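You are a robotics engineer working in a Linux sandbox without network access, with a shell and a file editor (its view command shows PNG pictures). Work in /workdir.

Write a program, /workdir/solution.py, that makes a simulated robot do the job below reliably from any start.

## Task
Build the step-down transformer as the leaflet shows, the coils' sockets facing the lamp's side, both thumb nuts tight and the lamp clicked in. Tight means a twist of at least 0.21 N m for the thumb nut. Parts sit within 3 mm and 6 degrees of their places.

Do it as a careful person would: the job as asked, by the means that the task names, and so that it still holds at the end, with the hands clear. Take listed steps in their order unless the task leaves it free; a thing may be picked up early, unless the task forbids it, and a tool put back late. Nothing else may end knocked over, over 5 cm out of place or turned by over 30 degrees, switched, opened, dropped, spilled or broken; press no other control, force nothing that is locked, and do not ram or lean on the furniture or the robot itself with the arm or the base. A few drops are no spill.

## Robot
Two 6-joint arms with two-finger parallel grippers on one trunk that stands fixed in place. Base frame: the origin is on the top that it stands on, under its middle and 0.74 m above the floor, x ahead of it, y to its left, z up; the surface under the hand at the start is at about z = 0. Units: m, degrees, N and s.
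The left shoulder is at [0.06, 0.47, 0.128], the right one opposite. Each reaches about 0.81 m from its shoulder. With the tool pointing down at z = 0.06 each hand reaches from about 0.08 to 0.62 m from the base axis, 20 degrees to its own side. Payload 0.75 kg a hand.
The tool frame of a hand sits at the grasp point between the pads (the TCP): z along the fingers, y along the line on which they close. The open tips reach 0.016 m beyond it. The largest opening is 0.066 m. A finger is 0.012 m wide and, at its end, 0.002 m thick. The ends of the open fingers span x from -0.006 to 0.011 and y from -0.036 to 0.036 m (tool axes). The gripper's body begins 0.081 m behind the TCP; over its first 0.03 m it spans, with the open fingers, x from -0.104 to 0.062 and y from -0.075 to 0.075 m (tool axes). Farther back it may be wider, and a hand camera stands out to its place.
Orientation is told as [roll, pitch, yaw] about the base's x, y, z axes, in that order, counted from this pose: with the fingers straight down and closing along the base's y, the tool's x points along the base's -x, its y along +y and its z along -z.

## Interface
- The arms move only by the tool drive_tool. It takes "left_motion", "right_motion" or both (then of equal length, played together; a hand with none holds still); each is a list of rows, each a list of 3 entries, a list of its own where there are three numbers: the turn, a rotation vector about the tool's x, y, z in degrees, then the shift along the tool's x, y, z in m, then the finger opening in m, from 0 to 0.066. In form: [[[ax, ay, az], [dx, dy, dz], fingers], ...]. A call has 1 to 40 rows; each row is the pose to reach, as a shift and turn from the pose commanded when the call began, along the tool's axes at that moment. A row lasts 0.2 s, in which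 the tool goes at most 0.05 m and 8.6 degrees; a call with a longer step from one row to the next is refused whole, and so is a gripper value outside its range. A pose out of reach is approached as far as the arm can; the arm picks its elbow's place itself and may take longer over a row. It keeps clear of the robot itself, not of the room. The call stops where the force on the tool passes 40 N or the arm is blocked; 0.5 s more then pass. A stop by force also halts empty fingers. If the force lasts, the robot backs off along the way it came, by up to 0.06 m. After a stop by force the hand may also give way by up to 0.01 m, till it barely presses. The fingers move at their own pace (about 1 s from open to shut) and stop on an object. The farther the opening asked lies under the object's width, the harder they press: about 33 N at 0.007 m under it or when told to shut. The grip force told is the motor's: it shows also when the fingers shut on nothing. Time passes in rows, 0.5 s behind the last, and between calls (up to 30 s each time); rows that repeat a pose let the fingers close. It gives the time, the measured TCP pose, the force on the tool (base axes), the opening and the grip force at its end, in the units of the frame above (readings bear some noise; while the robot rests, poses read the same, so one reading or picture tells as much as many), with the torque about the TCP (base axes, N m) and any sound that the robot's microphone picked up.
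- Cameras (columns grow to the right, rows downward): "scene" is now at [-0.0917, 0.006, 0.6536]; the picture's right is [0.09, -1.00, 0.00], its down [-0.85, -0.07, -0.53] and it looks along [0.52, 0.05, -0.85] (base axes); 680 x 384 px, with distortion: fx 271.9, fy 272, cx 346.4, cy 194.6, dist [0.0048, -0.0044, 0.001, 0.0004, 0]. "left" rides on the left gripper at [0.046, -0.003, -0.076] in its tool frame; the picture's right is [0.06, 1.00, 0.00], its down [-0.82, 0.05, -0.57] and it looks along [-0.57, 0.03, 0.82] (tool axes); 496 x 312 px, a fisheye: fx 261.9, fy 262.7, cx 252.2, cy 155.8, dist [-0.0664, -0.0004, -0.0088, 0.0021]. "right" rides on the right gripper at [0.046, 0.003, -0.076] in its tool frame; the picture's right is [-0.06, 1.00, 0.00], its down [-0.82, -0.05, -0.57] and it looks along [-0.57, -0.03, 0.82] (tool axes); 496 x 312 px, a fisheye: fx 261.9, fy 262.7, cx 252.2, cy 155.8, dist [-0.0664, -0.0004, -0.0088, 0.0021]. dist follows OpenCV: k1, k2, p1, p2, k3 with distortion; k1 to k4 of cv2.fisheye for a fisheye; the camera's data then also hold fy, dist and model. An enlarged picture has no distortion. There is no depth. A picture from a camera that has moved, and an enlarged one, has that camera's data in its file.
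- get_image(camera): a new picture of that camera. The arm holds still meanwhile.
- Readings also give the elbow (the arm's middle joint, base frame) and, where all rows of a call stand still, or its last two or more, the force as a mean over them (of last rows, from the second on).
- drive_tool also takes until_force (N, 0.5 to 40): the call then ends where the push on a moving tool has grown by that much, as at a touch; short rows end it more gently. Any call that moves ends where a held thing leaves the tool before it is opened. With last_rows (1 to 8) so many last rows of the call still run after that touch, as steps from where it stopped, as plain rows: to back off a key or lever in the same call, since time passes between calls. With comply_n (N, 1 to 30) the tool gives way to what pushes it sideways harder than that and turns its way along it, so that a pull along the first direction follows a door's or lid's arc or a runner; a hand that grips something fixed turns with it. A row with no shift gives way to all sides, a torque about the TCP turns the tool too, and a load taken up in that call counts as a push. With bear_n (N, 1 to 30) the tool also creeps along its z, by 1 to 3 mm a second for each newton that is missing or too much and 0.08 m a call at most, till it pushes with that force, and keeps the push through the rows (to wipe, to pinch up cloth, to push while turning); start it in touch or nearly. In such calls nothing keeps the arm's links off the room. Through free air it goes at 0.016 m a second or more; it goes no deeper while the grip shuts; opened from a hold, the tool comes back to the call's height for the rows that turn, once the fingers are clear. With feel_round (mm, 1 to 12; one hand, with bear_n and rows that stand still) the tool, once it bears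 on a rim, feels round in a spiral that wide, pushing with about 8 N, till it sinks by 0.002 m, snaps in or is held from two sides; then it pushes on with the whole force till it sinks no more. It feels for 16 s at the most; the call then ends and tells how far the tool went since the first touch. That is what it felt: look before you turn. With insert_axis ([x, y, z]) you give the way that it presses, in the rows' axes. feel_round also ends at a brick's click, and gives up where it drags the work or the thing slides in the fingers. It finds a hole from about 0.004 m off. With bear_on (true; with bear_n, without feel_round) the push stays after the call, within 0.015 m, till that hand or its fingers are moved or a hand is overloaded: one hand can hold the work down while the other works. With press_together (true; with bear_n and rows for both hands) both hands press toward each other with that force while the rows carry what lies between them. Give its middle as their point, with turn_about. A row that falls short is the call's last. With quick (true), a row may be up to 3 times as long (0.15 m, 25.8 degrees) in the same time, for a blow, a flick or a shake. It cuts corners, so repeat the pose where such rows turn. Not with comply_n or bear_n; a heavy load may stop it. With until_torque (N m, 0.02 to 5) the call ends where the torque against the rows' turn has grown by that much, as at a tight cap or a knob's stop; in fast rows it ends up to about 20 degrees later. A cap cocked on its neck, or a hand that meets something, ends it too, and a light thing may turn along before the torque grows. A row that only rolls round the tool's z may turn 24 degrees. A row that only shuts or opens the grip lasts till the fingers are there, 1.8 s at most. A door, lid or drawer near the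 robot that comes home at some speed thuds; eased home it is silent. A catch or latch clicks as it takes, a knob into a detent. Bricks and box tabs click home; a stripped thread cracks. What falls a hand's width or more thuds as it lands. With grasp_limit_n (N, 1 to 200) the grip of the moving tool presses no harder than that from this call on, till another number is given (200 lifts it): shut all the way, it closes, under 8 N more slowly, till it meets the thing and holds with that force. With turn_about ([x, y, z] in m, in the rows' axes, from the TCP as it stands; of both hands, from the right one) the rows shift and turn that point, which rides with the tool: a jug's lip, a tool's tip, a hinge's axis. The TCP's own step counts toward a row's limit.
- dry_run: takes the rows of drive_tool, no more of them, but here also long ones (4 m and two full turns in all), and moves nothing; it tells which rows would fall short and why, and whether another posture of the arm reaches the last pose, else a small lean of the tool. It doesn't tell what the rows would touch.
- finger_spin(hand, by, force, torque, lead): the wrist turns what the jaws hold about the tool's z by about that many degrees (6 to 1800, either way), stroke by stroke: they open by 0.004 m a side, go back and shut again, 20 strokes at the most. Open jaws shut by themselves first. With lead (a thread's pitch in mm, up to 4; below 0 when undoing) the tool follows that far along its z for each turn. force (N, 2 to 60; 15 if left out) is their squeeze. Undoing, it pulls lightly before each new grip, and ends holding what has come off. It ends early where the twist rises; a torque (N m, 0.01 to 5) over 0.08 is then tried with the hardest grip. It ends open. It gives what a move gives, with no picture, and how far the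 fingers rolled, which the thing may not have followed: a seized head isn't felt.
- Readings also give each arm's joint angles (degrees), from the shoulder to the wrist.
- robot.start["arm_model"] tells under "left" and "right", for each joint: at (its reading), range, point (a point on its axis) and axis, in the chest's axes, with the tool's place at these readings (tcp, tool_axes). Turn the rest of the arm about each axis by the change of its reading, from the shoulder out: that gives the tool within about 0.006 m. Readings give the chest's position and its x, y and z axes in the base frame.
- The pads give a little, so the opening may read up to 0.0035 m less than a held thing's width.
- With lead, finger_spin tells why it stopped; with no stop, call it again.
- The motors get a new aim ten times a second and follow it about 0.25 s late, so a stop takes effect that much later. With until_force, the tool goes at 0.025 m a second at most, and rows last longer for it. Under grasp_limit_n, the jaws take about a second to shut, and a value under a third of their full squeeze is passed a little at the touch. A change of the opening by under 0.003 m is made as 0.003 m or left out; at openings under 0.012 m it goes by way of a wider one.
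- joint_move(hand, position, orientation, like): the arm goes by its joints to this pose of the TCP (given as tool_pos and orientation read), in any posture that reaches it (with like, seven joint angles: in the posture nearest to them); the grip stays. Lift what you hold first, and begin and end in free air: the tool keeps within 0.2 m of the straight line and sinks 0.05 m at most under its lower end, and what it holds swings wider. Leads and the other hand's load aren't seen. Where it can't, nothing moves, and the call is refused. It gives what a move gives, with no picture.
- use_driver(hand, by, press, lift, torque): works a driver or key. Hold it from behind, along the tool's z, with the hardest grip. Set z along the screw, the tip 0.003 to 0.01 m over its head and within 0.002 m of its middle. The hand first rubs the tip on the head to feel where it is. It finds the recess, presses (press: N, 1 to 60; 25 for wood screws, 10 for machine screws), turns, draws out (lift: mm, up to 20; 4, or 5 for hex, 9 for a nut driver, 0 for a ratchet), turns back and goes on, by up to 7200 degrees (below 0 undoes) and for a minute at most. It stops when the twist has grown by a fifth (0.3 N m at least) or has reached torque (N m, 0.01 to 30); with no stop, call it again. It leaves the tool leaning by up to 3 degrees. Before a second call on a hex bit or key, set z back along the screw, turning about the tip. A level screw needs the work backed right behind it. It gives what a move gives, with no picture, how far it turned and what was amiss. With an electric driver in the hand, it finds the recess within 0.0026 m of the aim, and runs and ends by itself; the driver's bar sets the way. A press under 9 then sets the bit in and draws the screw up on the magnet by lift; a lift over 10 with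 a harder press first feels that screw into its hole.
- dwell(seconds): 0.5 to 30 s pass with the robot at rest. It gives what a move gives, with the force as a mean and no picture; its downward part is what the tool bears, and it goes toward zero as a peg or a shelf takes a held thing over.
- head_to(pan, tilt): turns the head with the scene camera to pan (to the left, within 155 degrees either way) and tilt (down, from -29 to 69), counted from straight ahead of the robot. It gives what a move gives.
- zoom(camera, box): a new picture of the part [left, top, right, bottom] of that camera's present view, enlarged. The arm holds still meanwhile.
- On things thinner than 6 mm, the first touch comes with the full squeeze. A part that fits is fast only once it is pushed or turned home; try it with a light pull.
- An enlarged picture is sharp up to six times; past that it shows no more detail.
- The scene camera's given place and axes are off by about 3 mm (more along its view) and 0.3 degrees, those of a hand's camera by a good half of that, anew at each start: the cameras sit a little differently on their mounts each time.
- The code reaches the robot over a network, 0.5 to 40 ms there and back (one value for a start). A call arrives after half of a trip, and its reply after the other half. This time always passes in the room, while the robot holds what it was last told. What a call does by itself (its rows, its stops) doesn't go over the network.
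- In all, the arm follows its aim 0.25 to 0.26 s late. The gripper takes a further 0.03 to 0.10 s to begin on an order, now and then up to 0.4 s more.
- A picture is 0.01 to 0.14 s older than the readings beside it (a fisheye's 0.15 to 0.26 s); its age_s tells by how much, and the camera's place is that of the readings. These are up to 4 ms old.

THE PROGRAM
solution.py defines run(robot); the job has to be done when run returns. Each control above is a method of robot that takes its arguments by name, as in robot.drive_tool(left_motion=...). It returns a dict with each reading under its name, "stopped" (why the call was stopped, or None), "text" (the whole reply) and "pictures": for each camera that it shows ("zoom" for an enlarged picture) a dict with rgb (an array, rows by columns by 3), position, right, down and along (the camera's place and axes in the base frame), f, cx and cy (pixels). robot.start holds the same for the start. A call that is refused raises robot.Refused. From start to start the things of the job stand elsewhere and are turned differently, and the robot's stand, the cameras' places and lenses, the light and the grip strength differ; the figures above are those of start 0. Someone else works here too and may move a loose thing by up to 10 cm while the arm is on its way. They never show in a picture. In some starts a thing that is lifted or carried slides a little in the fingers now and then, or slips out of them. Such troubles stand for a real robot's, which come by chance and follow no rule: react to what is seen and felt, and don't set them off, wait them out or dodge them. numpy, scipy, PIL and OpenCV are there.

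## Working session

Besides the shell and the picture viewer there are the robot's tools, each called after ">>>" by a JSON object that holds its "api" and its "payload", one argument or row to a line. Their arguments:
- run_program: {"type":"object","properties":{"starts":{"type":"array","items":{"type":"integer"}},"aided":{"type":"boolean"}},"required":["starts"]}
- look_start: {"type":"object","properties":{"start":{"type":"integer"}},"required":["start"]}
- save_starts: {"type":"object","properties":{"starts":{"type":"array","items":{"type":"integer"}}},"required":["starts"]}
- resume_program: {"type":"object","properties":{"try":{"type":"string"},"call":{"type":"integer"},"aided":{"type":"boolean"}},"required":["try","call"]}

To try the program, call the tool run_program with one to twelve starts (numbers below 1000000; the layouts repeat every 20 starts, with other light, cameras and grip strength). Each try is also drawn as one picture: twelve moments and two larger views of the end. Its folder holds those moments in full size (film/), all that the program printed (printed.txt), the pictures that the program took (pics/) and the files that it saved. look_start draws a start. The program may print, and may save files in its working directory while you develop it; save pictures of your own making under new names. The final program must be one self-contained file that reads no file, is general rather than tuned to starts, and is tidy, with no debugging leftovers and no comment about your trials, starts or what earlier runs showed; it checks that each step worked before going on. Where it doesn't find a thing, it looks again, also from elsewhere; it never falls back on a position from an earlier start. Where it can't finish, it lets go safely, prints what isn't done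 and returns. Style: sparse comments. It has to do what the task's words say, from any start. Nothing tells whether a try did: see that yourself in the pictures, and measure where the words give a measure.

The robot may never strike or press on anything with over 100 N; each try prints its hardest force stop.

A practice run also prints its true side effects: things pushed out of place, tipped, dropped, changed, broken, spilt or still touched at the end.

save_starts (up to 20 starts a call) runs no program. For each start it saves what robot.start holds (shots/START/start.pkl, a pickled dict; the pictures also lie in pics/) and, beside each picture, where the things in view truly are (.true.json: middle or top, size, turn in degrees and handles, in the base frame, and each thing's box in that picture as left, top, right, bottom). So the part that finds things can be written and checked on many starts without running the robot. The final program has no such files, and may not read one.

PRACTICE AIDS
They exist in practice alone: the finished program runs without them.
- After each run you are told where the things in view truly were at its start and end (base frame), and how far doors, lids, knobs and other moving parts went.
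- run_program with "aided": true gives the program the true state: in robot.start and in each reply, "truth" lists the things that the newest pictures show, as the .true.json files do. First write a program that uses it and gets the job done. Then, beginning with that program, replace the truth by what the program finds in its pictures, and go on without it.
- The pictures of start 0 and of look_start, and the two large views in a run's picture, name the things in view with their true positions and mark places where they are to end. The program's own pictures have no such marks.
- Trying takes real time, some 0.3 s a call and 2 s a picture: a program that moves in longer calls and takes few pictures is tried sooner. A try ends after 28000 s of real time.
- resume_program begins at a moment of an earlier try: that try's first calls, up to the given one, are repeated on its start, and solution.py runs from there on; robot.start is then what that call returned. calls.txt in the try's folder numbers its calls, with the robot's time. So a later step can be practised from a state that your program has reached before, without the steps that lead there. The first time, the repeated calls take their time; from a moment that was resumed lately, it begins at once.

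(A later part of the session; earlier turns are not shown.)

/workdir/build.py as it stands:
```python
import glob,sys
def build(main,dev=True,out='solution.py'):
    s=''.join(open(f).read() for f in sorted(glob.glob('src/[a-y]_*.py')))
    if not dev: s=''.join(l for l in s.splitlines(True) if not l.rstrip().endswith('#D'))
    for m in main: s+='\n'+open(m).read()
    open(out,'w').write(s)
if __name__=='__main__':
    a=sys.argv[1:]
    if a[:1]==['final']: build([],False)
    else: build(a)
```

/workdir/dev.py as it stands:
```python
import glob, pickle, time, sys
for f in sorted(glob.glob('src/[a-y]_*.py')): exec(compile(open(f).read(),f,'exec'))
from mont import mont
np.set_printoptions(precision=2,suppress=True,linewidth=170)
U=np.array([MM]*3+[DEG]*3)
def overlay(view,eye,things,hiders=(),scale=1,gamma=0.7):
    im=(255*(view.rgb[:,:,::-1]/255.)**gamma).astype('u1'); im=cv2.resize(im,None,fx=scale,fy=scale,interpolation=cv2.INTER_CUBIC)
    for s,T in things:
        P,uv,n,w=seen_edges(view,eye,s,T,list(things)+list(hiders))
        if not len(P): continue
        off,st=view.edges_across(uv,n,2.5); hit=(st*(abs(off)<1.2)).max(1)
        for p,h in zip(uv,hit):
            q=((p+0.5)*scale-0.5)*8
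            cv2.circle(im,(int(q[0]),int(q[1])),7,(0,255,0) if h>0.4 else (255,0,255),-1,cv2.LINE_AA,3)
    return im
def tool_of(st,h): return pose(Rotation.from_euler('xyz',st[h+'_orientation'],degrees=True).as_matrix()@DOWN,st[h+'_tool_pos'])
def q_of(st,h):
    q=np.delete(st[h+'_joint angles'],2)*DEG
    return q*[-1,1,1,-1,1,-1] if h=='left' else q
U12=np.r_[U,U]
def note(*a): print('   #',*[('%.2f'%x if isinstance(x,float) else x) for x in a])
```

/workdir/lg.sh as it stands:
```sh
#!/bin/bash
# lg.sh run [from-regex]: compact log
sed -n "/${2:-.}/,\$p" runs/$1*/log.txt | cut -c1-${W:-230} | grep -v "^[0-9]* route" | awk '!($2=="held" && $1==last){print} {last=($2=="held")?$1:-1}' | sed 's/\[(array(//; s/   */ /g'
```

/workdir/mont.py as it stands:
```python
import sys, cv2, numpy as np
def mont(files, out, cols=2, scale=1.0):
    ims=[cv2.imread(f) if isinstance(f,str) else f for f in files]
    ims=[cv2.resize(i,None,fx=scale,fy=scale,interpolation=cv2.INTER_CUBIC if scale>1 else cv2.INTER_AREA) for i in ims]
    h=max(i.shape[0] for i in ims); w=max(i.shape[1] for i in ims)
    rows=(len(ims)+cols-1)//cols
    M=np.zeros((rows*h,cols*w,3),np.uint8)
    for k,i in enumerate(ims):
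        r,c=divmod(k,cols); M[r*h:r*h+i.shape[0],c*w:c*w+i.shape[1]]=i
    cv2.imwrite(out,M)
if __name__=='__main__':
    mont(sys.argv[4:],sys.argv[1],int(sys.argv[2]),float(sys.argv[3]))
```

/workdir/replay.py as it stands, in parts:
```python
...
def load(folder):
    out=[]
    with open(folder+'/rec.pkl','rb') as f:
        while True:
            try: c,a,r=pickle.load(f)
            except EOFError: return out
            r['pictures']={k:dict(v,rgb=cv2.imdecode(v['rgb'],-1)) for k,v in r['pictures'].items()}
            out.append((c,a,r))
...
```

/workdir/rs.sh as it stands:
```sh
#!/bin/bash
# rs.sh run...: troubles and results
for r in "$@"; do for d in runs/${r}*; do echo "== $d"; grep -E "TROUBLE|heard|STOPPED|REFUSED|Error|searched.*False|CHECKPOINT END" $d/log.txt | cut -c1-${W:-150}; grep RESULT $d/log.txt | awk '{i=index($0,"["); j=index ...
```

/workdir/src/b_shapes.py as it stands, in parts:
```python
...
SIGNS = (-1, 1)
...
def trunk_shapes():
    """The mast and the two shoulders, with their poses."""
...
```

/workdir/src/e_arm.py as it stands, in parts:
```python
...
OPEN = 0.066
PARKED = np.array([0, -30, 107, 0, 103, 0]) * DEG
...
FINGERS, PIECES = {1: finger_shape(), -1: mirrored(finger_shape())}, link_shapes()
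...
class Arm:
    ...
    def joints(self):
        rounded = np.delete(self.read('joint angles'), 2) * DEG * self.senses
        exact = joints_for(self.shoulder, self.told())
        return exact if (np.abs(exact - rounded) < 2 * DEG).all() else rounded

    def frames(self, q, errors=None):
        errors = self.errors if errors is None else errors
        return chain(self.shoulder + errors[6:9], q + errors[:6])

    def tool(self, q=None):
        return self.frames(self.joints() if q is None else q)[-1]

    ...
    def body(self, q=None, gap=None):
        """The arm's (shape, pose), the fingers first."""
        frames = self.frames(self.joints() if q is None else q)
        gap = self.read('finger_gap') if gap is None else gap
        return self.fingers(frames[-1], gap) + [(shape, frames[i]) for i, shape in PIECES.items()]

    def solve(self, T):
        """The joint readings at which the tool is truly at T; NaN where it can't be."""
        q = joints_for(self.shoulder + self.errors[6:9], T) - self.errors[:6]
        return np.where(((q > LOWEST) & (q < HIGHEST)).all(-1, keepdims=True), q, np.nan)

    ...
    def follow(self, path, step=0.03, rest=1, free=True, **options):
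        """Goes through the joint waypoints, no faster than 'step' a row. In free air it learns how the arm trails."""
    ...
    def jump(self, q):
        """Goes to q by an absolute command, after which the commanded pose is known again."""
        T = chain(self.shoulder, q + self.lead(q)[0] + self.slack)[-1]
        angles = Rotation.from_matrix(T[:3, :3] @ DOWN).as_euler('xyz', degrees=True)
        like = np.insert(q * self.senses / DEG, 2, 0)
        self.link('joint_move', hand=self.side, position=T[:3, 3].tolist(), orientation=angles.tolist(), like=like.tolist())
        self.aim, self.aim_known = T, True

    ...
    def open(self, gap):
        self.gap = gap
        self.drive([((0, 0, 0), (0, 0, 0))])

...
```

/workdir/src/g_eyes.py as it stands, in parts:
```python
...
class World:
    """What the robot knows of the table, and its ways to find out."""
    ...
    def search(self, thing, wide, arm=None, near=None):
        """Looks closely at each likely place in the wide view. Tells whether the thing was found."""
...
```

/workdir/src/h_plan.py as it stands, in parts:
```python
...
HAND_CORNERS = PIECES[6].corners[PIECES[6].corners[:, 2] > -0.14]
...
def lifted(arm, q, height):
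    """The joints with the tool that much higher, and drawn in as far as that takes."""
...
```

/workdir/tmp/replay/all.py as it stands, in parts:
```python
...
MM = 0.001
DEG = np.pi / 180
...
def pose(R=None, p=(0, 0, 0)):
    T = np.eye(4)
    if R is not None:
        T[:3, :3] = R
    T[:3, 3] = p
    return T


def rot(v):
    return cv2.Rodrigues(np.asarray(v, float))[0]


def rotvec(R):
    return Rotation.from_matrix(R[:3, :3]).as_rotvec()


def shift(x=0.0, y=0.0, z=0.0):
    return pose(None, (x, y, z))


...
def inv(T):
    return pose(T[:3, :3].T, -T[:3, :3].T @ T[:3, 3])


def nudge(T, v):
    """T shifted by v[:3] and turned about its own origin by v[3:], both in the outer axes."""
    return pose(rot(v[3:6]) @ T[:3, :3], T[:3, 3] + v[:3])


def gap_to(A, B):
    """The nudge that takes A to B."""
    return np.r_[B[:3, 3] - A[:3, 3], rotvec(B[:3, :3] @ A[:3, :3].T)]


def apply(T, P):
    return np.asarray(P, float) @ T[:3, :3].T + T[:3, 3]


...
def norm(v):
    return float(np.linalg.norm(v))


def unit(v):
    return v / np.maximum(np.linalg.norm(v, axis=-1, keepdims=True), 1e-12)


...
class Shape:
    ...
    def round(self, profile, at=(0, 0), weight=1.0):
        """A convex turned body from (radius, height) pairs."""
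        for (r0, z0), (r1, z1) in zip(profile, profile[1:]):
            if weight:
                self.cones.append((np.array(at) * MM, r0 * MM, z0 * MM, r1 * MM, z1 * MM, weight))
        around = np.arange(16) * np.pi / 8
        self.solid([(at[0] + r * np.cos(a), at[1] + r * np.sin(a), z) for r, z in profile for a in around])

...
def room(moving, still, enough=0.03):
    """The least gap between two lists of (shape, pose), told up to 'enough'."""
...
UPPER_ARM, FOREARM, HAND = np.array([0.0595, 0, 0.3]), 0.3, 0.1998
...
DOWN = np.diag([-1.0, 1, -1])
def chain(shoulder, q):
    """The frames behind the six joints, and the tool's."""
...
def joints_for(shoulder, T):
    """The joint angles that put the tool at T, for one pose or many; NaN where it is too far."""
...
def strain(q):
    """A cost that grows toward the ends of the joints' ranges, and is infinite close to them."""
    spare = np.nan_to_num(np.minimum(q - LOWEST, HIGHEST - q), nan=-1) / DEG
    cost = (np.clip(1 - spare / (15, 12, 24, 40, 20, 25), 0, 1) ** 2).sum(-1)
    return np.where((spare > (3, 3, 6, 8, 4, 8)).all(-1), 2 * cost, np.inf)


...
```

```bash
cd /workdir; ./rs.sh 024; W=230 ./lg.sh 024_start3 'CHECKPOINT red' | head -30
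```

```text
== runs/024_start0
453 TEXT drive_tool heard: snap
458 CHECKPOINT END t=642 real=563
core:0.87(0.5 0.2 -0.9) red:0.82(1.2 0.7 -0.2) blue:0.76(-0.3 0.7 -0.4) yoke:0.57(0.6 -0.2 1.6) clamp:0.89(-0.2 -0.3 -0.7) first:0.68(-0.2 1.1 -0.9) second:0.72(0.2 0.2 -0.6) lamp:0.69(-0.5 -2.5 -0.3) 
== runs/024_start1
439 TEXT drive_tool heard: snap
446 CHECKPOINT END t=670 real=579
core:0.88(0.1 0 -1) red:0.77(1 0.1 -0.6) blue:0.80(0.8 -1.1 -0.2) yoke:0.76(0.2 -0.4 -0.4) clamp:0.85(-0.3 -1 1) first:0.62(0 1 -0.6) second:0.68(-0.1 1.2 -0.7) lamp:0.90(-0.1 0.4 0.2) 
== runs/024_start2
177 TROUBLE the clamp bar is not where it was
451 TEXT drive_tool heard: snap
458 CHECKPOINT END t=711 real=597
core:0.89(-0.4 0.5 -0.8) red:0.88(0.5 0.8 -0.3) blue:0.74(-0.6 -0.4 -0.2) yoke:0.76(-1.2 0 -0.6) clamp:0.91(-1.1 -0.6 -0.3) first:0.69(-0.3 1.1 -1.3) second:0.74(0.6 0.5 -0.1) lamp:0.78(0 0.4 0.1) 
== runs/024_start3
103 TROUBLE the left arm was stopped: out of reach
116 TROUBLE the left arm was stopped: out of reach
127 TROUBLE the left arm was stopped: out of reach
138 TROUBLE the left arm was stopped: out of reach
141 CHECKPOINT END t=202 real=152
core:0.89(0 0.3 -0.7) 
== runs/024_start4
439 TEXT drive_tool heard: snap
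446 CHECKPOINT END t=703 real=616
core:0.80(0.3 0.7 -0.8) red:0.86(0.2 -0.5 -0.3) blue:0.75(-0.7 0.3 -0.2) yoke:0.52(-0.4 -1.3 1.1) clamp:0.86(0 0.3 0.4) first:0.65(-0.2 0.4 -1) second:0.75(0.3 -0.7 0) lamp:0.37(0.7 0 -0.5) 
== runs/024_start6
163 TROUBLE the yoke is not where it was
334 TROUBLE no free way for the right arm
428 TROUBLE the lamp is not where it was
437 TROUBLE the lamp is not where it was
446 TROUBLE the lamp is not where it was
455 TROUBLE the lamp is not where it was
457 CHECKPOINT END t=782 real=662
core:0.90(-0.6 -0.2 -0.8) red:0.67(0.2 -0.7 -0.8) blue:0.73(-1 -0.2 0) yoke:0.84(-0.8 -0.2 -1) clamp:0.89(1.1 -0.6 0) first:0.67(-0.1 1.1 -0.4) second:0.61(0.3 0.2 0.6) 
92 CHECKPOINT red coil t=136 real=109
93 check foot (0.84 1081.22) [0 -0.1 0] ()
95 confirm red coil 0.87 [0.1 0 0 0 0 0] (([123 332 25] -158.00 0))
96 confirm blue coil 0.84 [0 0 0 0 0 0] (([231 -153 25] 152.00 0))
97 confirm lamp 0.77 [0 0 0 0 0 -0.1] (([402 -110 14] -39.00 90))
98 confirm second thumb nut 0.83 [0 0.2 0 0 0 0] (([376 -171 9] 48.00 0) ([371 -302 9] 10.00 0))
98 PLAN red coil True 1.05 left g24 at[ 0. 0. 44.] y[0. 1. 0.] z[ 0. 0. -1.] | c1.0 gap66 p[127.7 332.6 -0. ] q[-63 -29 155 -3 54 94] | c0.0 gap66 p[363.3 84.9 36. ] q[-51 29 77 -3 74 38]
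102 part red coil 0.93 [-0.3 -0.1 -0.8 0.1 -0.1 0] (([123 332 25] -158.00 0))
103 TROUBLE the left arm was stopped: out of reach
103 CHECKPOINT trouble t=146 real=118
109 check foot (0.84 1081.21) [0 0 0] ()
111 confirm red coil 0.86 [0 0 0 0 0 0] (([123 332 25] -158.00 0))
112 confirm blue coil 0.84 [0 0 0 0 0 0] (([231 -153 25] 152.00 0))
113 confirm lamp 0.77 [0.1 0 0 0 0 -0.2] (([402 -110 14] -39.00 90))
114 confirm second thumb nut 0.83 [0 -0.1 0 0 0 0] (([376 -171 9] 48.00 0) ([371 -302 9] 10.00 0))
114 PLAN red coil True 1.05 left g24 at[ 0. 0. 44.] y[0. 1. 0.] z[ 0. 0. -1.] | c1.0 gap66 p[127.7 332.6 -0. ] q[-63 -29 155 -3 54 94] | c0.0 gap66 p[363.2 84.9 36. ] q[-51 29 77 -3 74 38]
116 TROUBLE the left arm was stopped: out of reach
116 CHECKPOINT trouble t=164 real=129
120 check foot (0.84 1081.21) [0 0 0] ()
122 confirm red coil 0.86 [0 0 0 0 0 0] (([123 332 25] -158.00 0))
123 confirm blue coil 0.84 [0 0 0 0 0 0] (([231 -153 25] 152.00 0))
124 confirm lamp 0.77 [-0.1 0 0 0 0 0.2] (([402 -110 14] -39.00 90))
125 confirm second thumb nut 0.83 [0 -0.1 0 0 0 0] (([376 -171 9] 48.00 0) ([371 -302 9] 10.00 0))
125 PLAN red coil True 1.05 left g24 at[ 0. 0. 44.] y[0. 1. 0.] z[ 0. 0. -1.] | c1.0 gap66 p[127.7 332.6 -0. ] q[-63 -29 155 -3 54 94] | c0.0 gap66 p[363.2 84.9 36. ] q[-51 29 77 -3 74 38]
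127 TROUBLE the left arm was stopped: out of reach
127 CHECKPOINT trouble t=179 real=138
131 check foot (0.84 1081.21) [0 0 0] ()
133 confirm red coil 0.86 [0 0 0 0 0 0] (([123 332 25] -158.00 0))
134 confirm blue coil 0.84 [0 0 0 0 0 0] (([231 -153 25] 152.00 0))
135 confirm lamp 0.76 [0.1 0 0 0 0 -0.2] (([402 -110 14] -39.00 90))
```

```bash
cd /workdir && W=230 ./lg.sh 024_start6 'CHECKPOINT lamp' | head -30; ls runs/024_start6/*lamp*
```

```text
421 CHECKPOINT lamp t=667 real=568
422 check foot (0.81 694.95) [-0.1 0.6 -0.2] ()
424 confirm lamp 0.83 [0 0 0 0 0 0.1] (([62 -312 14] -146.00 90))
424 second right g21 at[-7.8 0. 29.8] y[ 0. -1. 0.] z[ 0.7 0. -0.7] | c1.3 gap49 p[ 118.4 -210. 13.5] q[ 48 20 118 31 79 -147] | c1.6 gap49 p[104.5 -64. 16.4] q[103 15 121 -64 51 -58]
424 PLAN lamp False 5.89 right g7 at[10.6 0. 19.2] y[-0. -1. -0.] z[-1. 0. 0.3] | c0.2 gap49 p[ 75.8 -303.7 13.5] q[ 75 -13 149 11 58 -144] | c0.1 gap49 p[ 118.4 -210. 13.5] q[ 83 -1 136 -22 47 101]
428 part lamp 0.48 [0.3 -0.3 -0.3 0 0 0.2] (([62 -312 14] -146.00 90))
428 TROUBLE the lamp is not where it was
428 CHECKPOINT trouble t=686 real=588
431 check foot (0.80 694.95) [0 0 0] ()
433 confirm lamp 0.83 [0 0 0 0 0 0] (([62 -312 14] -146.00 90))
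433 second right g21 at[-7.8 0. 29.8] y[ 0. -1. 0.] z[ 0.7 0. -0.7] | c1.3 gap49 p[ 118.4 -210. 13.5] q[ 48 20 118 31 79 -147] | c1.6 gap49 p[104.6 -64. 16.4] q[103 15 121 -64 51 -58]
433 PLAN lamp False 5.89 right g7 at[10.6 0. 19.2] y[-0. -1. -0.] z[-1. 0. 0.3] | c0.2 gap49 p[ 75.8 -303.7 13.5] q[ 75 -13 149 11 58 -144] | c0.1 gap49 p[ 118.4 -210. 13.5] q[ 83 -1 136 -22 47 101]
437 part lamp 0.48 [0.4 -0.4 -0.2 0 0 0.3] (([62 -312 14] -146.00 90))
437 TROUBLE the lamp is not where it was
437 CHECKPOINT trouble t=715 real=612
440 check foot (0.80 694.95) [0 0 0] ()
442 confirm lamp 0.82 [0 0 0 0 0 0] (([62 -312 14] -146.00 90))
442 second right g27 at[ 7.8 0. 29.8] y[0. 1. 0.] z[-0.7 0. -0.7] | c1.3 gap49 p[ 118.4 -210. 13.5] q[ 48 20 118 31 79 -147] | c1.6 gap49 p[104.6 -64. 16.4] q[103 15 121 -64 51 -58]
442 PLAN lamp False 5.89 right g7 at[10.6 0. 19.2] y[-0. -1. -0.] z[-1. 0. 0.3] | c0.2 gap49 p[ 75.8 -303.7 13.5] q[ 75 -13 149 11 58 -144] | c0.1 gap49 p[ 118.4 -210. 13.5] q[ 83 -1 136 -22 47 101]
446 part lamp 0.47 [0.4 -0.5 -0.3 0 0 0.3] (([62 -312 14] -146.00 90))
446 TROUBLE the lamp is not where it was
446 CHECKPOINT trouble t=744 real=635
449 check foot (0.80 694.95) [0 0 0] ()
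451 confirm lamp 0.82 [0 0 0 0 0 0] (([62 -312 14] -146.00 90))
451 second right g21 at[-7.8 0. 29.8] y[ 0. -1. 0.] z[ 0.7 0. -0.7] | c1.3 gap49 p[ 118.4 -210. 13.5] q[ 48 20 118 31 79 -147] | c1.6 gap49 p[104.6 -64. 16.4] q[103 15 121 -64 51 -58]
451 PLAN lamp False 5.89 right g7 at[10.6 0. 19.2] y[-0. -1. -0.] z[-1. 0. 0.3] | c0.2 gap49 p[ 75.8 -303.7 13.5] q[ 75 -13 149 11 58 -144] | c0.1 gap49 p[ 118.4 -210. 13.5] q[ 83 -1 136 -22 47 101]
455 part lamp 0.48 [0.3 -0.5 -0.1 0 0 0.2] (([62 -312 14] -146.00 90))
455 TROUBLE the lamp is not where it was
455 CHECKPOINT trouble t=773 real=658
457 CHECKPOINT END t=782 real=662
runs/024_start6/s076_204_clamp_bar.jpg
runs/024_start6/s077_209_held_clamp_bar.jpg
runs/024_start6/s078_212_held_clamp_bar.jpg
runs/024_start6/s079_212_held_clamp_bar.jpg
runs/024_start6/s080_215_held_clamp_bar.jpg
runs/024_start6/s081_215_held_clamp_bar.jpg
runs/024_start6/s082_224_held_clamp_bar.jpg
runs/024_start6/s083_224_held_clamp_bar.jpg
runs/024_start6/s112_428_lamp.jpg
runs/024_start6/s113_437_lamp.jpg
runs/024_start6/s114_446_lamp.jpg
runs/024_start6/s115_455_lamp.jpg
```

```bash
cd /workdir && ./py - <<'E'
from recview import *
rec=load('runs/024_start3')
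for i in (103,116,127):
    c,a,r=rec[i]; print(len(a['left_motion']),[l for l in r['text'].split('\n') if 'reach' in l],r['left_joint angles'])
E
W=200 ./lg.sh 024_start2 'PLAN clamp' | head -14;  W=200 ./lg.sh 024_start6 'PLAN yoke' | head -12; grep -B6 -A8 "no free way" runs/024_start6/log.txt | cut -c1-220
python3 mont.py tmp/a.png 3 1 runs/024_start6/s112_428_lamp.jpg $(ls runs/024_start4/*lamp.jpg | tail -2) $(ls runs/024_start4/*held_yoke.jpg | tail -2) $(ls runs/024_start0/*held_lamp.jpg | tail -2|head -1)
```

```text
4 ["left hand out of reach, approached as far as the arm can: row 1 (row 1: the arm would meet the robot's body; short by 0.009 m and 1.0 degrees)"] [63.5, -33.9, 0.0, 150.5, 3.3, 63.9, -94.0]
10 ["left hand out of reach, approached as far as the arm can: row 8 (row 8: the arm would meet the robot's body; short by 0.008 m and 0.0 degrees)"] [63.4, -35.5, 0.0, 149.3, 2.9, 66.3, -93.6]
10 ["left hand out of reach, approached as far as the arm can: row 8 (row 8: the arm would meet the robot's body; short by 0.009 m and 0.0 degrees)"] [63.1, -35.4, 0.0, 149.2, 2.8, 66.3, -94.1]
174 PLAN clamp bar True 1.13 left g18 at[ 7.7 0. 18.4] y[0. 1. 0.] z[-0.5 0. -0.9] | c0.6 gap46 p[301.6 248.4 -0. ] q[-51 24 105 13 78 24] | c0.6 gap46 p[363.4 -52. 112. ] q[ -53 32 66 
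177 part clamp bar 0.04 [-3.9 -9.1 0 0 0 -4.6] (([230 290 5] 95.00 0))
177 TROUBLE the clamp bar is not where it was
177 CHECKPOINT trouble t=259 real=208
179 check foot (0.88 897.99) [0 0 0] ()
181 confirm clamp bar 0.00 [-5 -10.3 0 0 0 -0.2] (([230 290 5] 95.00 0))
182 seed clamp bar [233.4 288.8 5] 0.81
182 searched clamp bar 0.81 [233.4 288.4 5 0 0 1] (([230 290 5] 95.00 0))
182 PLAN clamp bar True 1.13 left g18 at[ 7.7 0. 18.4] y[0. 1. 0.] z[-0.5 0. -0.9] | c0.6 gap46 p[233.4 288.4 -0. ] q[-56 13 122 11 72 20] | c0.6 gap46 p[363.4 -52. 112. ] q[ -53 32 66 
185 part clamp bar 0.85 [-1.7 -1.2 -1.2 0.2 0 -0.3] (([230 290 5] 95.00 0))
186 settle [-0.8 3.8 -4.2 0.3 0 0.1]
187 settle [0.2 0.1 -0.8 0.2 0.2 0]
188 closed 23.30 30.70 [0.5 0.8 -0.1 0 -0.1 0.2]
190 held clamp bar [82.1 187.4 0 0 0 0 0 0] grip [0.4 0.6 0.5 -0.2 -0.6 0.1] arm [0 0 0 0 0 0] foot [0 0 0] (([231 289 27] 96.00 0))
159 PLAN yoke True 0.06 right g0 at[ 0. 0. 20.] y[ 0. -1. 0.] z[ 0. 0. -1.] | c0.0 gap42 p[ 67.4 -190. -0. ] q[ 87 2 132 -1 48 -36] | c0.1 gap42 p[157. -4.2 92. ] q[78 27 74 -1 81 -9]
163 part yoke 0.03 [-17.1 3.6 0 0 0 -0.8] (([-12 -172 10] 126.00 0))
163 TROUBLE the yoke is not where it was
163 CHECKPOINT trouble t=238 real=192
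166 check foot (0.83 824.49) [0 0 0] ()
168 confirm yoke 0.00 [-8.2 11.4 0 0 0 0] (([-12 -172 10] 126.00 0))
169 confirm first thumb nut 0.79 [0 0 0 0 0 0] (([139 -285 9] 151.00 0) ([365 -252 9] -82.00 0))
170 confirm second thumb nut 0.83 [0 0 0 0 0 0] (([139 -285 9] 151.00 0) ([365 -252 9] -82.00 0))
171 seed yoke [-17.4 -177.4 10] 0.60
171 searched yoke 0.60 [-15.5 -175.1 10 0 0 1] (([-12 -172 10] 126.00 0))
171 PLAN yoke True 0.06 right g0 at[ 0. 0. 20.] y[ 0. -1. 0.] z[ 0. 0. -1.] | c0.0 gap42 p[ -15.5 -175.1 -0. ] q[103 5 127 -1 49 -20] | c0.1 gap42 p[157. -4.2 92. ] q[78 27 74 -1 81 -9]
175 part yoke 0.83 [0.3 -0.5 -0.8 0 0 0.1] (([-12 -172 10] 126.00 0))
330 settle [-1.7 1.5 -5.2 -0.1 0.4 0]
331 settle [-0.7 0.6 -0.1 0.1 0.1 -0.1]
332 closed 28.10 32.60 [0 0.2 -1 -0.1 0.1 -0.4]
334 held second thumb nut [83.9 224.3 0 0 0 0 0 0] grip [-0.1 0 -0.1 0.1 -0.3 0] arm [0 0 0 0 0 0] foot [0 0 0] (([160 82 131] -166.00 0) ([365 -253 30] -82.00 0))
334 suits [5 2.6 5 13.6 5 24.6 5 31.5]
334 route 285 0.60 6.34 18.39
334 TROUBLE no free way for the right arm
334 CHECKPOINT trouble t=501 real=417
335 suits [5 2.6 5 13.6 5 24.6 5 31.5]
335 suits [5 2.6 5 13.6 5 24.6 5 31.5]
335 route 285 0.59 6.29 22.00
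338 held second thumb nut [83.2 224.3 0 0 0 0 0 0] grip [0 0 0 0 0 0] arm [0 0 0 0 0 0] foot [0 0 0] (([160 82 131] -166.00 0) ([144 -175 32] -82.00 0))
338 suits [5 2.6 5 13.6 5 24.6 5 31.5]
339 settle [-0.3 0.3 -0.1 0 0.2 0.3]
342 route 0 0.00 13.20 25.00
```

View /workdir/tmp/a.png

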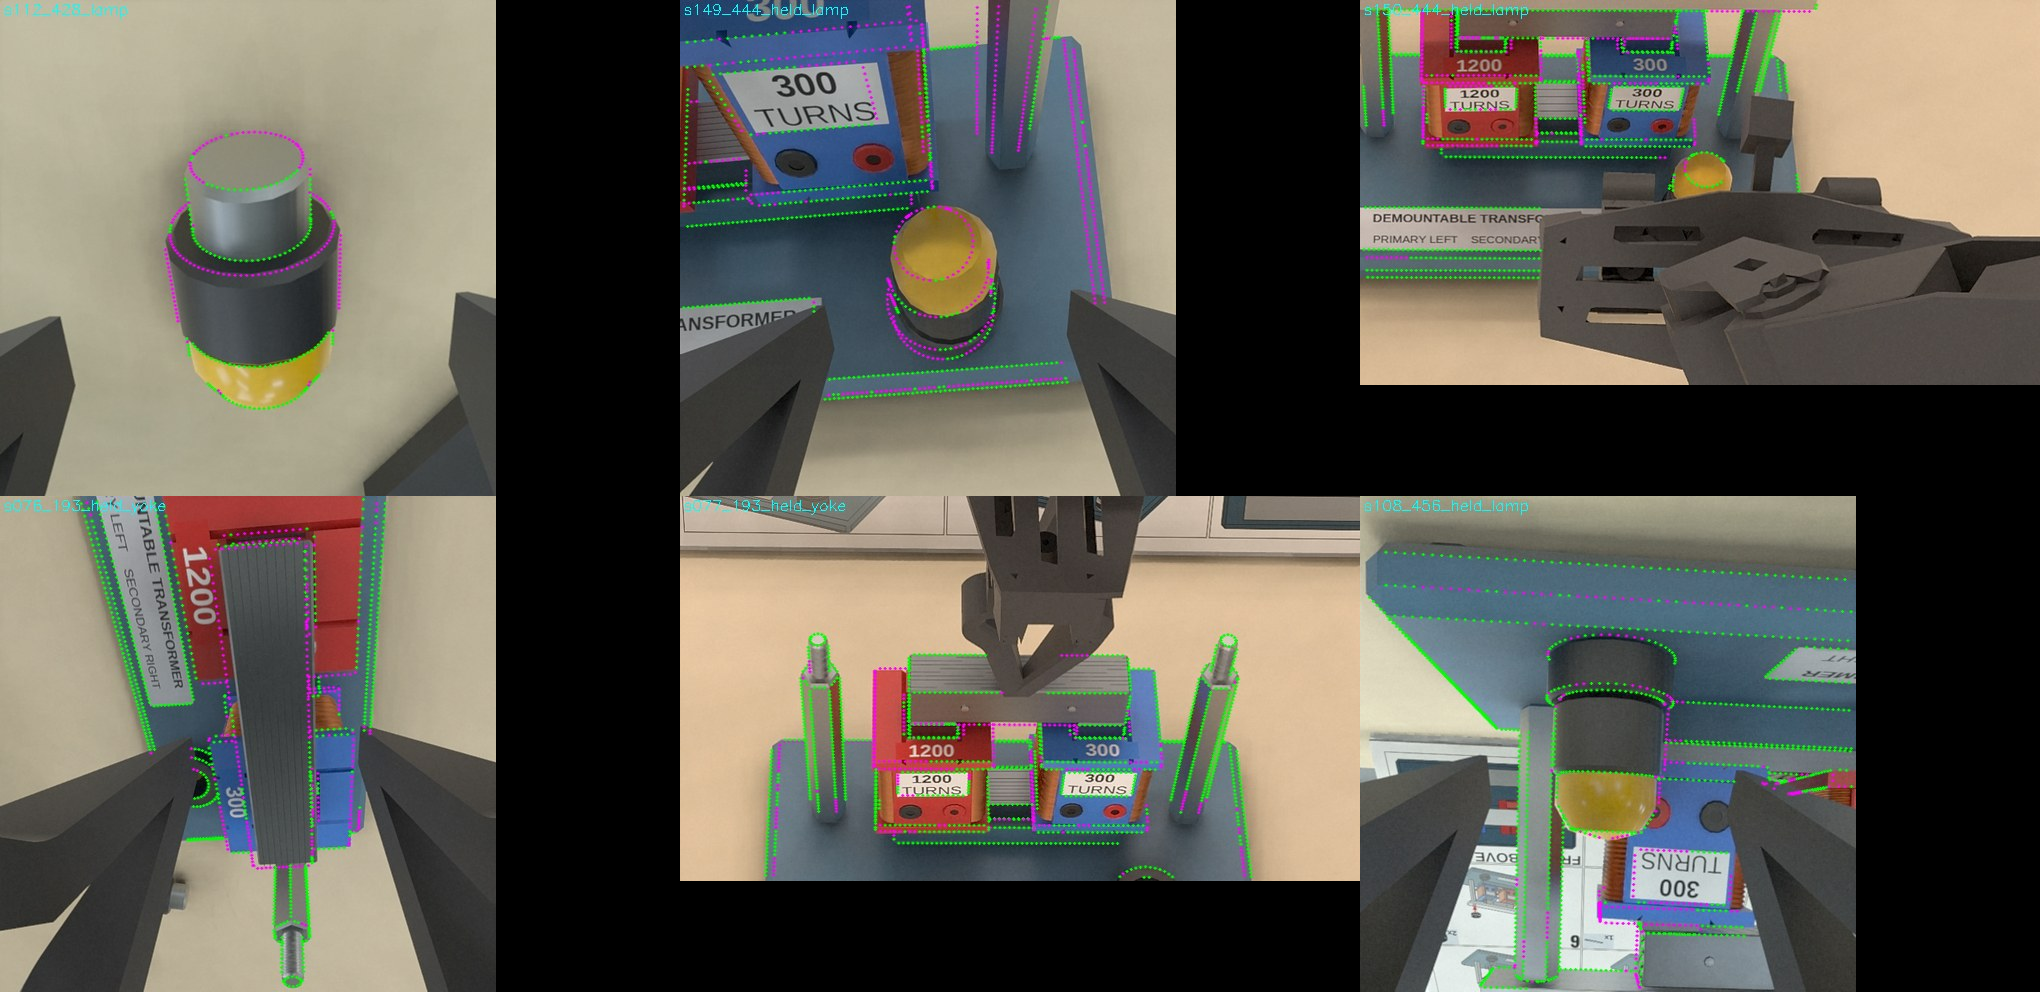

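```bash
cd /workdir && cat > e12.py <<'E'
def run(robot):
    w=World(robot)
    for arm in w.arms:
        q=arm.joints(); arm.follow([np.r_[0.7*q[0],PARKED[1:5],0.7*q[5]],PARKED],free=False); arm.jump(PARKED)
    arm=w.arms[0]; rng=np.random.default_rng(0); out=[]
    def own(q):
        fr=arm.frames(q); P=apply(fr[-1],HAND_CORNERS); o=[]
        for a,b in((fr[1][:3,3],fr[2][:3,3]),(fr[2][:3,3],fr[4][:3,3])):
            t=np.clip((P-a)@(b-a)/norm(b-a)**2,0,1); o.append(np.linalg.norm(P-a-t[:,None]*(b-a),axis=1).min()-0.04)
        return o
    def trunk(q): return room(arm.body(q,OPEN)[:6],w.trunk,0.08)
    for kind in ['base']*110+['mast']*90+['own']*60:
        while True:
            R=rot(Z*rng.uniform(0,6.3))@rot(X*abs(rng.normal(0,25))*DEG)@rot(Z*rng.uniform(0,6.3))@DOWN
            if kind=='own':
                qt=np.array([rng.uniform(-1.5,0),rng.uniform(-.8,.5),rng.uniform(1.6,2.85),rng.normal(0,.6),rng.uniform(1.2,2.1),rng.uniform(-2.9,2.9)]); qs=qt-np.array([0,0,30,0,35,0])*DEG
                if not(min(own(qt))<0 and trunk(qt)>0.04): continue
                Tt,Ts=arm.tool(qt),arm.tool(qs)
            else:
                c=arm.shoulder*(1,1,0) if kind=='base' else np.zeros(3); a=rng.uniform(-1.9,0) if kind=='base' else rng.uniform(-0.3,1.9); d=np.array([np.cos(a),np.sin(a),0])
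                p=c+d*rng.uniform(0.03,0.12)+Z*rng.uniform(0.015,0.16); Tt=pose(R,p); Ts=shift(*d*0.17)@Tt; qt,qs=arm.solve(Tt),arm.solve(Ts)
                if np.isnan(qt).any(): continue
            if np.isfinite(strain(qs)) and trunk(qs)>0.06 and min(own(qs))>0.03: break
        up=lifted(arm,qs,0.15); Q=list(np.linspace(PARKED,up,12)[1:])+list(np.linspace(up,qs,3)[1:])
        Ts_=[arm.tool(q) for q in Q]+([arm.tool(q) for q in np.linspace(qs,qt,25)[1:]] if kind=='own' else [nudge(Ts,gap_to(Ts,Tt)*k/24) for k in range(1,25)])
        rows=[[(rotvec(S)/DEG).tolist(),S[:3,3].tolist(),0.066] for S in [inv(arm.aim)@T for T in Ts_]]
        try: text=robot.dry_run(left_motion=rows)['text']
        except robot.Refused as e: text='REFUSED '+str(e)
        out.append((kind,Ts_,text))
    pickle.dump(out,open('probe.pkl','wb'))
E
python3 build.py z_dev.py e12.py
```

```text
(no output)
```

>>> {"api": "run_program", "payload": {
  "starts": [3],
  "aided": true
}}

```text
start 3: the program ran to its end; ended at 14 s after 264 calls; force stops 0; side effects: none; picture: runs/025_start3/film.png
truly, at the start (base frame, m): horseshoe core middle [0.319, 0.232, 0.038], turned -174.0 degrees; red coil middle [0.123, 0.332, 0.025], turned -158.0 degrees; blue coil middle [0.231, -0.153, 0.025], turned 152.0 degrees; core yoke middle [0.451, 0.139, 0.01], turned 117.0 degrees; clamp bar middle [0.11, 0.155, 0.005], turned 45.0 degrees; thumb nut middle [0.376, -0.171, 0.009], turned 48.0 degrees; thumb nut middle [0.371, -0.302, 0.009], turned 10.0 degrees; plug-in lamp middle [0.402, -0.11, 0.014], turned -39.0 degrees; transformer foot middle [0.345, 0.05, 0.066], turned -90.0 degrees; leaflet middle [0.615, 0.116, 0.133], turned -90.0 degrees; green coil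 middle [0.42, 0.35, 0.025], turned -82.0 degrees
truly, at the end (base frame, m): horseshoe core middle [0.319, 0.232, 0.038], turned -174.0 degrees; red coil middle [0.123, 0.332, 0.025], turned -158.0 degrees; blue coil middle [0.231, -0.153, 0.025], turned 152.0 degrees; core yoke middle [0.451, 0.139, 0.01], turned 117.0 degrees; clamp bar middle [0.11, 0.155, 0.005], turned 45.0 degrees; thumb nut middle [0.376, -0.171, 0.009], turned 48.0 degrees; thumb nut middle [0.371, -0.302, 0.009], turned 10.0 degrees; plug-in lamp middle [0.402, -0.11, 0.014], turned -39.0 degrees; green coil middle [0.42, 0.35, 0.025], turned -82.0 degrees
```

```bash
cd /workdir && ./py - <<'E'
import pickle,re,collections
d=pickle.load(open('runs/025_start3/probe.pkl','rb'))
for i in (0,1,2,110,111,200,201,202): print(d[i][0],d[i][2][:420].replace('\n',' / '))
c=collections.Counter()
for k,T,t in d: c[k,tuple(sorted(set(re.findall(r'row \d+: ([^;]*);',t))))]+=1
for k,v in c.items(): print(k,v)
E
```

```text
base every row is in reach
base left hand would fall short: row 32, 33, 34, 35, 36, 37 (row 32: the arm would meet the robot's body; short by 0.006 m and 0.0 degrees; no clear posture reaches the last pose from here; it does with the tool turned by [25.0, 16.0, 3.0] degrees about the base axes)
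base every row is in reach
mast left hand would fall short: row 33, 34, 35, 36, 37 (row 33: the arm would meet the robot's body; short by 0.003 m and 0.0 degrees; no clear posture reaches the last pose from here)
mast left hand would fall short: row 36, 37 (row 36: the arm would meet the robot's body; short by 0.005 m and 0.0 degrees; no clear posture reaches the last pose from here)
own every row is in reach
own every row is in reach
own every row is in reach
('base', ()) 16
('base', ("the arm would meet the robot's body",)) 79
('base', ('joint 6 at its end (1 is at the shoulder)',)) 15
('mast', ("the arm would meet the robot's body",)) 39
('mast', ()) 36
('mast', ('joint 6 at its end (1 is at the shoulder)',)) 14
('mast', ('joint 5 at its end (1 is at the shoulder)',)) 1
('own', ()) 41
('own', ('joint 5 at its end (1 is at the shoulder)',)) 13
('own', ('the arm is stretched',)) 3
('own', ('joint 6 at its end (1 is at the shoulder)',)) 3
```

```bash
cd /workdir && cat > m13.py <<'E'
from dev import *
import re
d=pickle.load(open('runs/025_start3/probe.pkl','rb'))
sh=np.array([.06,.47,.128]); trunk=trunk_shapes()
B=[];F=[]
for k,Ts,t in d:
    if k=='own': continue
    m=re.search(r"row (\d+): the arm would meet the robot's body; short by ([\d.]+)",t)
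    if m and int(m[1])>14:
        i=int(m[1])-1; dirn=unit(Ts[i-1][:3,3]-Ts[i][:3,3]); B.append((k,shift(*dirn*float(m[2]))@Ts[i])); F+=[(k,T) for T in Ts[13:i]]
    elif 'every row' in t: F+=[(k,T) for T in Ts[13:]]
pickle.dump((B,F),open('tmp/bound.pkl','wb'))
def body(T):
    fr=chain(sh,joints_for(sh,T)); return [(FINGERS[i],fr[-1]@shift(y=i*.033)) for i in SIGNS]+[(PIECES[i],fr[i]) for i in(6,4,3,2)]
for kind in('base','mast'):
    r=np.array([room(body(T),trunk,0.08) for k,T in B if k==kind])/MM; print(kind,len(r),np.percentile(r,[0,10,25,50,75,90,100]))
for k,T in B[:60:2]:
    p=T[:3,3]-(sh*(1,1,0) if k=='base' else 0); w=p-HAND*T[:3,2]
    print(k,'tcp r,z',np.array([norm(p[:2]),p[2]])/MM,'wrist r,z',np.array([norm(w[:2]),w[2]])/MM,'radial in tool',T[:3,:3].T@unit(p*(1,1,0)),'q2 %.0f'%(joints_for(sh,T)[2]/DEG),'room %.0f'%(room(body(T),trunk,0.08)/MM))
E
./py m13.py
```

```text
base 79 [-13.03   2.68   7.23  15.89  27.16  36.15  47.98]
mast 39 [-15.83  -8.01  -3.     2.01   6.27   9.97  23.48]
base tcp r,z [149.1   93.51] wrist r,z [161.82 292.4 ] radial in tool [-0.54  0.84 -0.06] q2 146 room 42
base tcp r,z [117.19 105.36] wrist r,z [ 82.74 293.66] radial in tool [-0.96 -0.1   0.24] q2 156 room 9
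base tcp r,z [ 88.72 128.94] wrist r,z [150.56 312.34] radial in tool [-0.6   0.76 -0.24] q2 145 room 3
base tcp r,z [137.87  48.69] wrist r,z [222.45 228.6 ] radial in tool [-0.77 -0.49 -0.42] q2 144 room 21
base tcp r,z [135.21  50.04] wrist r,z [177.27 224.59] radial in tool [ 0.95 -0.31 -0.07] q2 152 room 10
base tcp r,z [138.96 105.84] wrist r,z [159.38 285.31] radial in tool [ 0.19 -0.98  0.03] q2 148 room 33
base tcp r,z [101.15 116.88] wrist r,z [155.33 304.52] radial in tool [-0.36 -0.9  -0.23] q2 146 room 9
base tcp r,z [183.32  39.22] wrist r,z [207.89 171.94] radial in tool [-0.73 -0.66  0.17] q2 150 room 26
base tcp r,z [181.13  33.47] wrist r,z [171.22 221.6 ] radial in tool [-0.66  0.75  0.11] q2 154 room 22
base tcp r,z [176.53  47.67] wrist r,z [153.52 235.28] radial in tool [0.18 0.97 0.17] q2 155 room 19
base tcp r,z [ 98.87 126.31] wrist r,z [148.16 295.45] radial in tool [-0.69  0.72 -0.02] q2 148 room 9
base tcp r,z [ 98.84 118.38] wrist r,z [ 90.18 316.54] radial in tool [-0.59 -0.8   0.06] q2 151 room 9
base tcp r,z [156.84  49.65] wrist r,z [186.64 246.61] radial in tool [-0.74  0.66 -0.15] q2 148 room 12
base tcp r,z [181.72  38.57] wrist r,z [147.68 235.42] radial in tool [-0.34  0.93  0.17] q2 156 room 22
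base tcp r,z [ 53.2 151. ] wrist r,z [ 49.53 348.23] radial in tool [ 0.64 -0.77  0.07] q2 147 room -13
base tcp r,z [163.67  66.67] wrist r,z [199.8  241.81] radial in tool [-0.29  0.95 -0.06] q2 147 room 24
base tcp r,z [171.19  22.  ] wrist r,z [170.06 221.58] radial in tool [-0.63 -0.78  0.01] q2 154 room 16
base tcp r,z [107.53 112.99] wrist r,z [106.79 298.95] radial in tool [-0.86 -0.49  0.13] q2 152 room 19
base tcp r,z [145.63  98.29] wrist r,z [122.05 296.4 ] radial in tool [-0.37 -0.92  0.12] q2 151 room 28
base tcp r,z [ 79.85 128.09] wrist r,z [143.19 316.98] radial in tool [ 0.08  0.95 -0.31] q2 145 room -6
base tcp r,z [175.35  54.24] wrist r,z [201.   200.61] radial in tool [-0.45 -0.88  0.13] q2 150 room 20
base tcp r,z [153.01  81.65] wrist r,z [237.68 262.6 ] radial in tool [-0.42 -0.8  -0.42] q2 138 room 47
base tcp r,z [148.71  69.86] wrist r,z [187.71 263.83] radial in tool [ 0.68 -0.71 -0.18] q2 146 room 39
base tcp r,z [ 83.73 111.23] wrist r,z [246.29 220.24] radial in tool [-0.63 -0.12 -0.77] q2 140 room 4
base tcp r,z [162.51  73.11] wrist r,z [173.51 272.47] radial in tool [-0.13 -0.99 -0.05] q2 147 room 36
base tcp r,z [167.77  46.93] wrist r,z [198.61 244.34] radial in tool [ 0.38 -0.91 -0.15] q2 147 room 15
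base tcp r,z [143.47  88.96] wrist r,z [236.56 263.67] radial in tool [-0.79  0.41 -0.45] q2 138 room 48
base tcp r,z [154.85  17.11] wrist r,z [144.54 214.5 ] radial in tool [-0.86  0.5   0.07] q2 159 room 9
base tcp r,z [144.14  75.24] wrist r,z [130.11 272.72] radial in tool [-0.77  0.64  0.08] q2 154 room 31
base tcp r,z [ 60.24 147.32] wrist r,z [ 90.6  340.38] radial in tool [ 0.53 -0.84 -0.08] q2 146 room -13
```

```bash
cd /workdir && cat > m14.py <<'E'
from dev import *
B,F=pickle.load(open('tmp/bound.pkl','rb'))
sh=np.array([.06,.47,0]); trunk=trunk_shapes()
def pts(T): return np.vstack([apply(T@shift(y=i*.033),FINGERS[i].skin) for i in SIGNS]+[apply(T,PIECES[6].skin)])
Ps=[pts(T)-sh for k,T in B if k=='base']
f=lambda x: np.array([np.linalg.norm(P-x[:3],axis=1).min()-x[3] for P in Ps])
s=least_squares(f,[0,0,0,.14],loss='soft_l1',f_scale=.005); print(s.x/MM,np.percentile(s.fun,[0,10,25,50,75,90,100])/MM)
for (k,T),r in zip([b for b in B if b[0]=='base'],s.fun):
    if abs(r)>.008: print(round(r/MM),(T[:3,3]-sh)/MM,T[:3,2],T[:3,1])
def body(T):
    fr=chain(sh+.128*Z,joints_for(sh+.128*Z,T)); return [(FINGERS[i],fr[-1]@shift(y=i*.033)) for i in SIGNS]+[(PIECES[i],fr[i]) for i in(6,4,3,2)]
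for k,T in B:
    if k=='mast':
        r=[room([b],trunk,.08)/MM for b in body(T)]
        if min(r)>5: print(np.round(r),T[:3,3]/MM,T[:3,2],T[:3,1])
E
./py m14.py
```

```text
[ -2.22  -4.2   -0.67 131.29] [-28.19 -11.99  -6.18   0.25   4.6   10.58  30.03]
11 [114.66 -24.26 105.36] [ 0.19 -0.28 -0.94] [ 0.1   0.96 -0.26]
-28 [  16.8  -133.08   23.49] [-0.27  0.47 -0.84] [0.73 0.67 0.13]
18 [ 64.72 -77.66 150.  ] [ 0.39  0.14 -0.91] [-0.42  0.91 -0.04]
15 [ 148.46 -107.54   39.22] [ 0.57  0.49 -0.66] [-0.19  0.86  0.47]
10 [ 100.59 -103.81   91.27] [-0.11 -0.15 -0.98] [ 0.24  0.95 -0.17]
8 [163.51 -77.93  33.47] [ 0.24  0.24 -0.94] [0.93 0.22 0.29]
-23 [  72.51 -107.98   27.47] [-0.48  0.18 -0.86] [ 0.88  0.09 -0.47]
17 [  -7.28 -180.03  115.95] [-0.36 -0.47 -0.8 ] [-0.79 -0.29  0.53]
-11 [ 82.23 -71.05 104.06] [ 0.06 -0.03 -1.  ] [0.98 0.21 0.05]
-9 [  36.46 -101.16  112.99] [-0.28 -0.24 -0.93] [ 0.58  0.73 -0.36]
16 [ 127.09 -124.57   58.96] [ 0.04 -0.1  -0.99] [-0.92  0.39 -0.08]
10 [135.57 -26.09  73.96] [-0.7  -0.14 -0.7 ] [ 0.54  0.54 -0.64]
10 [  82.41 -128.92   81.65] [-0.21  0.37 -0.91] [-0.04  0.92  0.38]
-18 [ 85.02 -64.89 100.01] [-0.01  0.34 -0.94] [ 0.92 -0.37 -0.15]
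-14 [  48.46 -118.58   48.48] [-0.42  0.45 -0.79] [ 0.9   0.08 -0.43]
-18 [ 39.15 -74.01 111.23] [-0.66  0.52 -0.55] [ 0.75  0.53 -0.4 ]
-10 [  70.13 -109.78   40.11] [-0.01 -0.01 -1.  ] [ 0.92  0.38 -0.01]
12 [138.45 -37.61  88.96] [-0.39  0.29 -0.87] [ 0.64  0.77 -0.03]
-10 [  72.24 -136.96   17.11] [ 0.15  0.01 -0.99] [ 0.99 -0.04  0.15]
11 [143.84 -32.49  76.57] [-0.24 -0.36 -0.9 ] [ 0.77  0.49 -0.41]
30 [  60.51 -101.34  132.38] [-0.06 -0.52 -0.85] [ 0.98  0.12 -0.14]
-14 [ 73.48 -22.47 111.56] [ 0.    0.01 -1.  ] [-0.55 -0.83 -0.01]
-12 [ -45.37 -132.95   58.65] [ 0.37  0.05 -0.93] [ 0.68 -0.7   0.24]
23 [  80.92 -125.22  126.62] [ 0.12 -0.62 -0.77] [ 0.95 -0.16  0.27]
9 [ -48.84 -143.16  103.16] [ 0.14 -0.19 -0.97] [ 0.37  0.92 -0.13]
-14 [  60.89 -109.64   16.94] [-0.46 -0.08 -0.88] [ 0.78  0.43 -0.45]
10 [ -37.63 -152.63   90.79] [-0.01 -0.29 -0.96] [ 0.75  0.63 -0.2 ]
-16 [ 72.24 -78.55 108.08] [ 0.16 -0.01 -0.99] [ 0.4  -0.91  0.07]
[68.  8. 15. 60. 61. 80.] [ 82.33 -22.19  93.28] [ 0.15 -0.48 -0.87] [-0.8   0.46 -0.39]
[37. 39. 12. 31. 24. 80.] [47.91 99.48 22.3 ] [ 0.1   0.18 -0.98] [-0.89  0.45 -0.01]
[13. 11. 10. 61. 62. 80.] [71.64  2.41 16.92] [-0.11  0.02 -0.99] [-0.08  1.    0.03]
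[ 6. 70. 22. 76. 80. 80.] [79.37 69.05 18.94] [-0.35  0.46 -0.81] [ 0.94  0.14 -0.32]
[ 8. 61.  6. 31. 28. 80.] [46.34 86.14 71.38] [ 0.02  0.39 -0.92] [-0.21  0.9   0.37]
[50. 80.  5. 37. 35. 80.] [ -3.54 129.29 109.18] [ 0.08  0.25 -0.97] [0.97 0.21 0.14]
[ 8. 77. 28. 80. 80. 80.] [104.99   1.35  17.2 ] [-0.12 -0.24 -0.96] [ 0.97 -0.25 -0.06]
[30. 80.  7. 26. 22. 80.] [122.07   7.77 107.28] [ 0.6  -0.24 -0.77] [0.8  0.27 0.54]
[ 5. 71. 33. 80. 80. 80.] [82.8  56.27 25.69] [-0.15 -0.07 -0.99] [ 0.91  0.37 -0.16]
[23. 44. 35. 80. 80. 80.] [70.24 -3.92 91.54] [-0.28 -0.2  -0.94] [ 0.85  0.39 -0.34]
[12. 80. 13. 41. 33. 80.] [115.86  51.64  44.49] [ 0.34  0.07 -0.94] [0.94 0.02 0.34]
[ 9. 61. 14. 80. 80. 80.] [51.26 84.29 16.33] [-0.3   0.16 -0.94] [ 0.94  0.24 -0.25]
[74. 72. 11. 80. 80. 80.] [109.79  25.03 128.25] [ 0.2  -0.09 -0.98] [ 0.15 -0.98  0.12]
[48. 62.  6. 80. 80. 80.] [117.33 -14.08  15.6 ] [-0.05 -0.1  -0.99] [ 0.1  -0.99  0.09]
```

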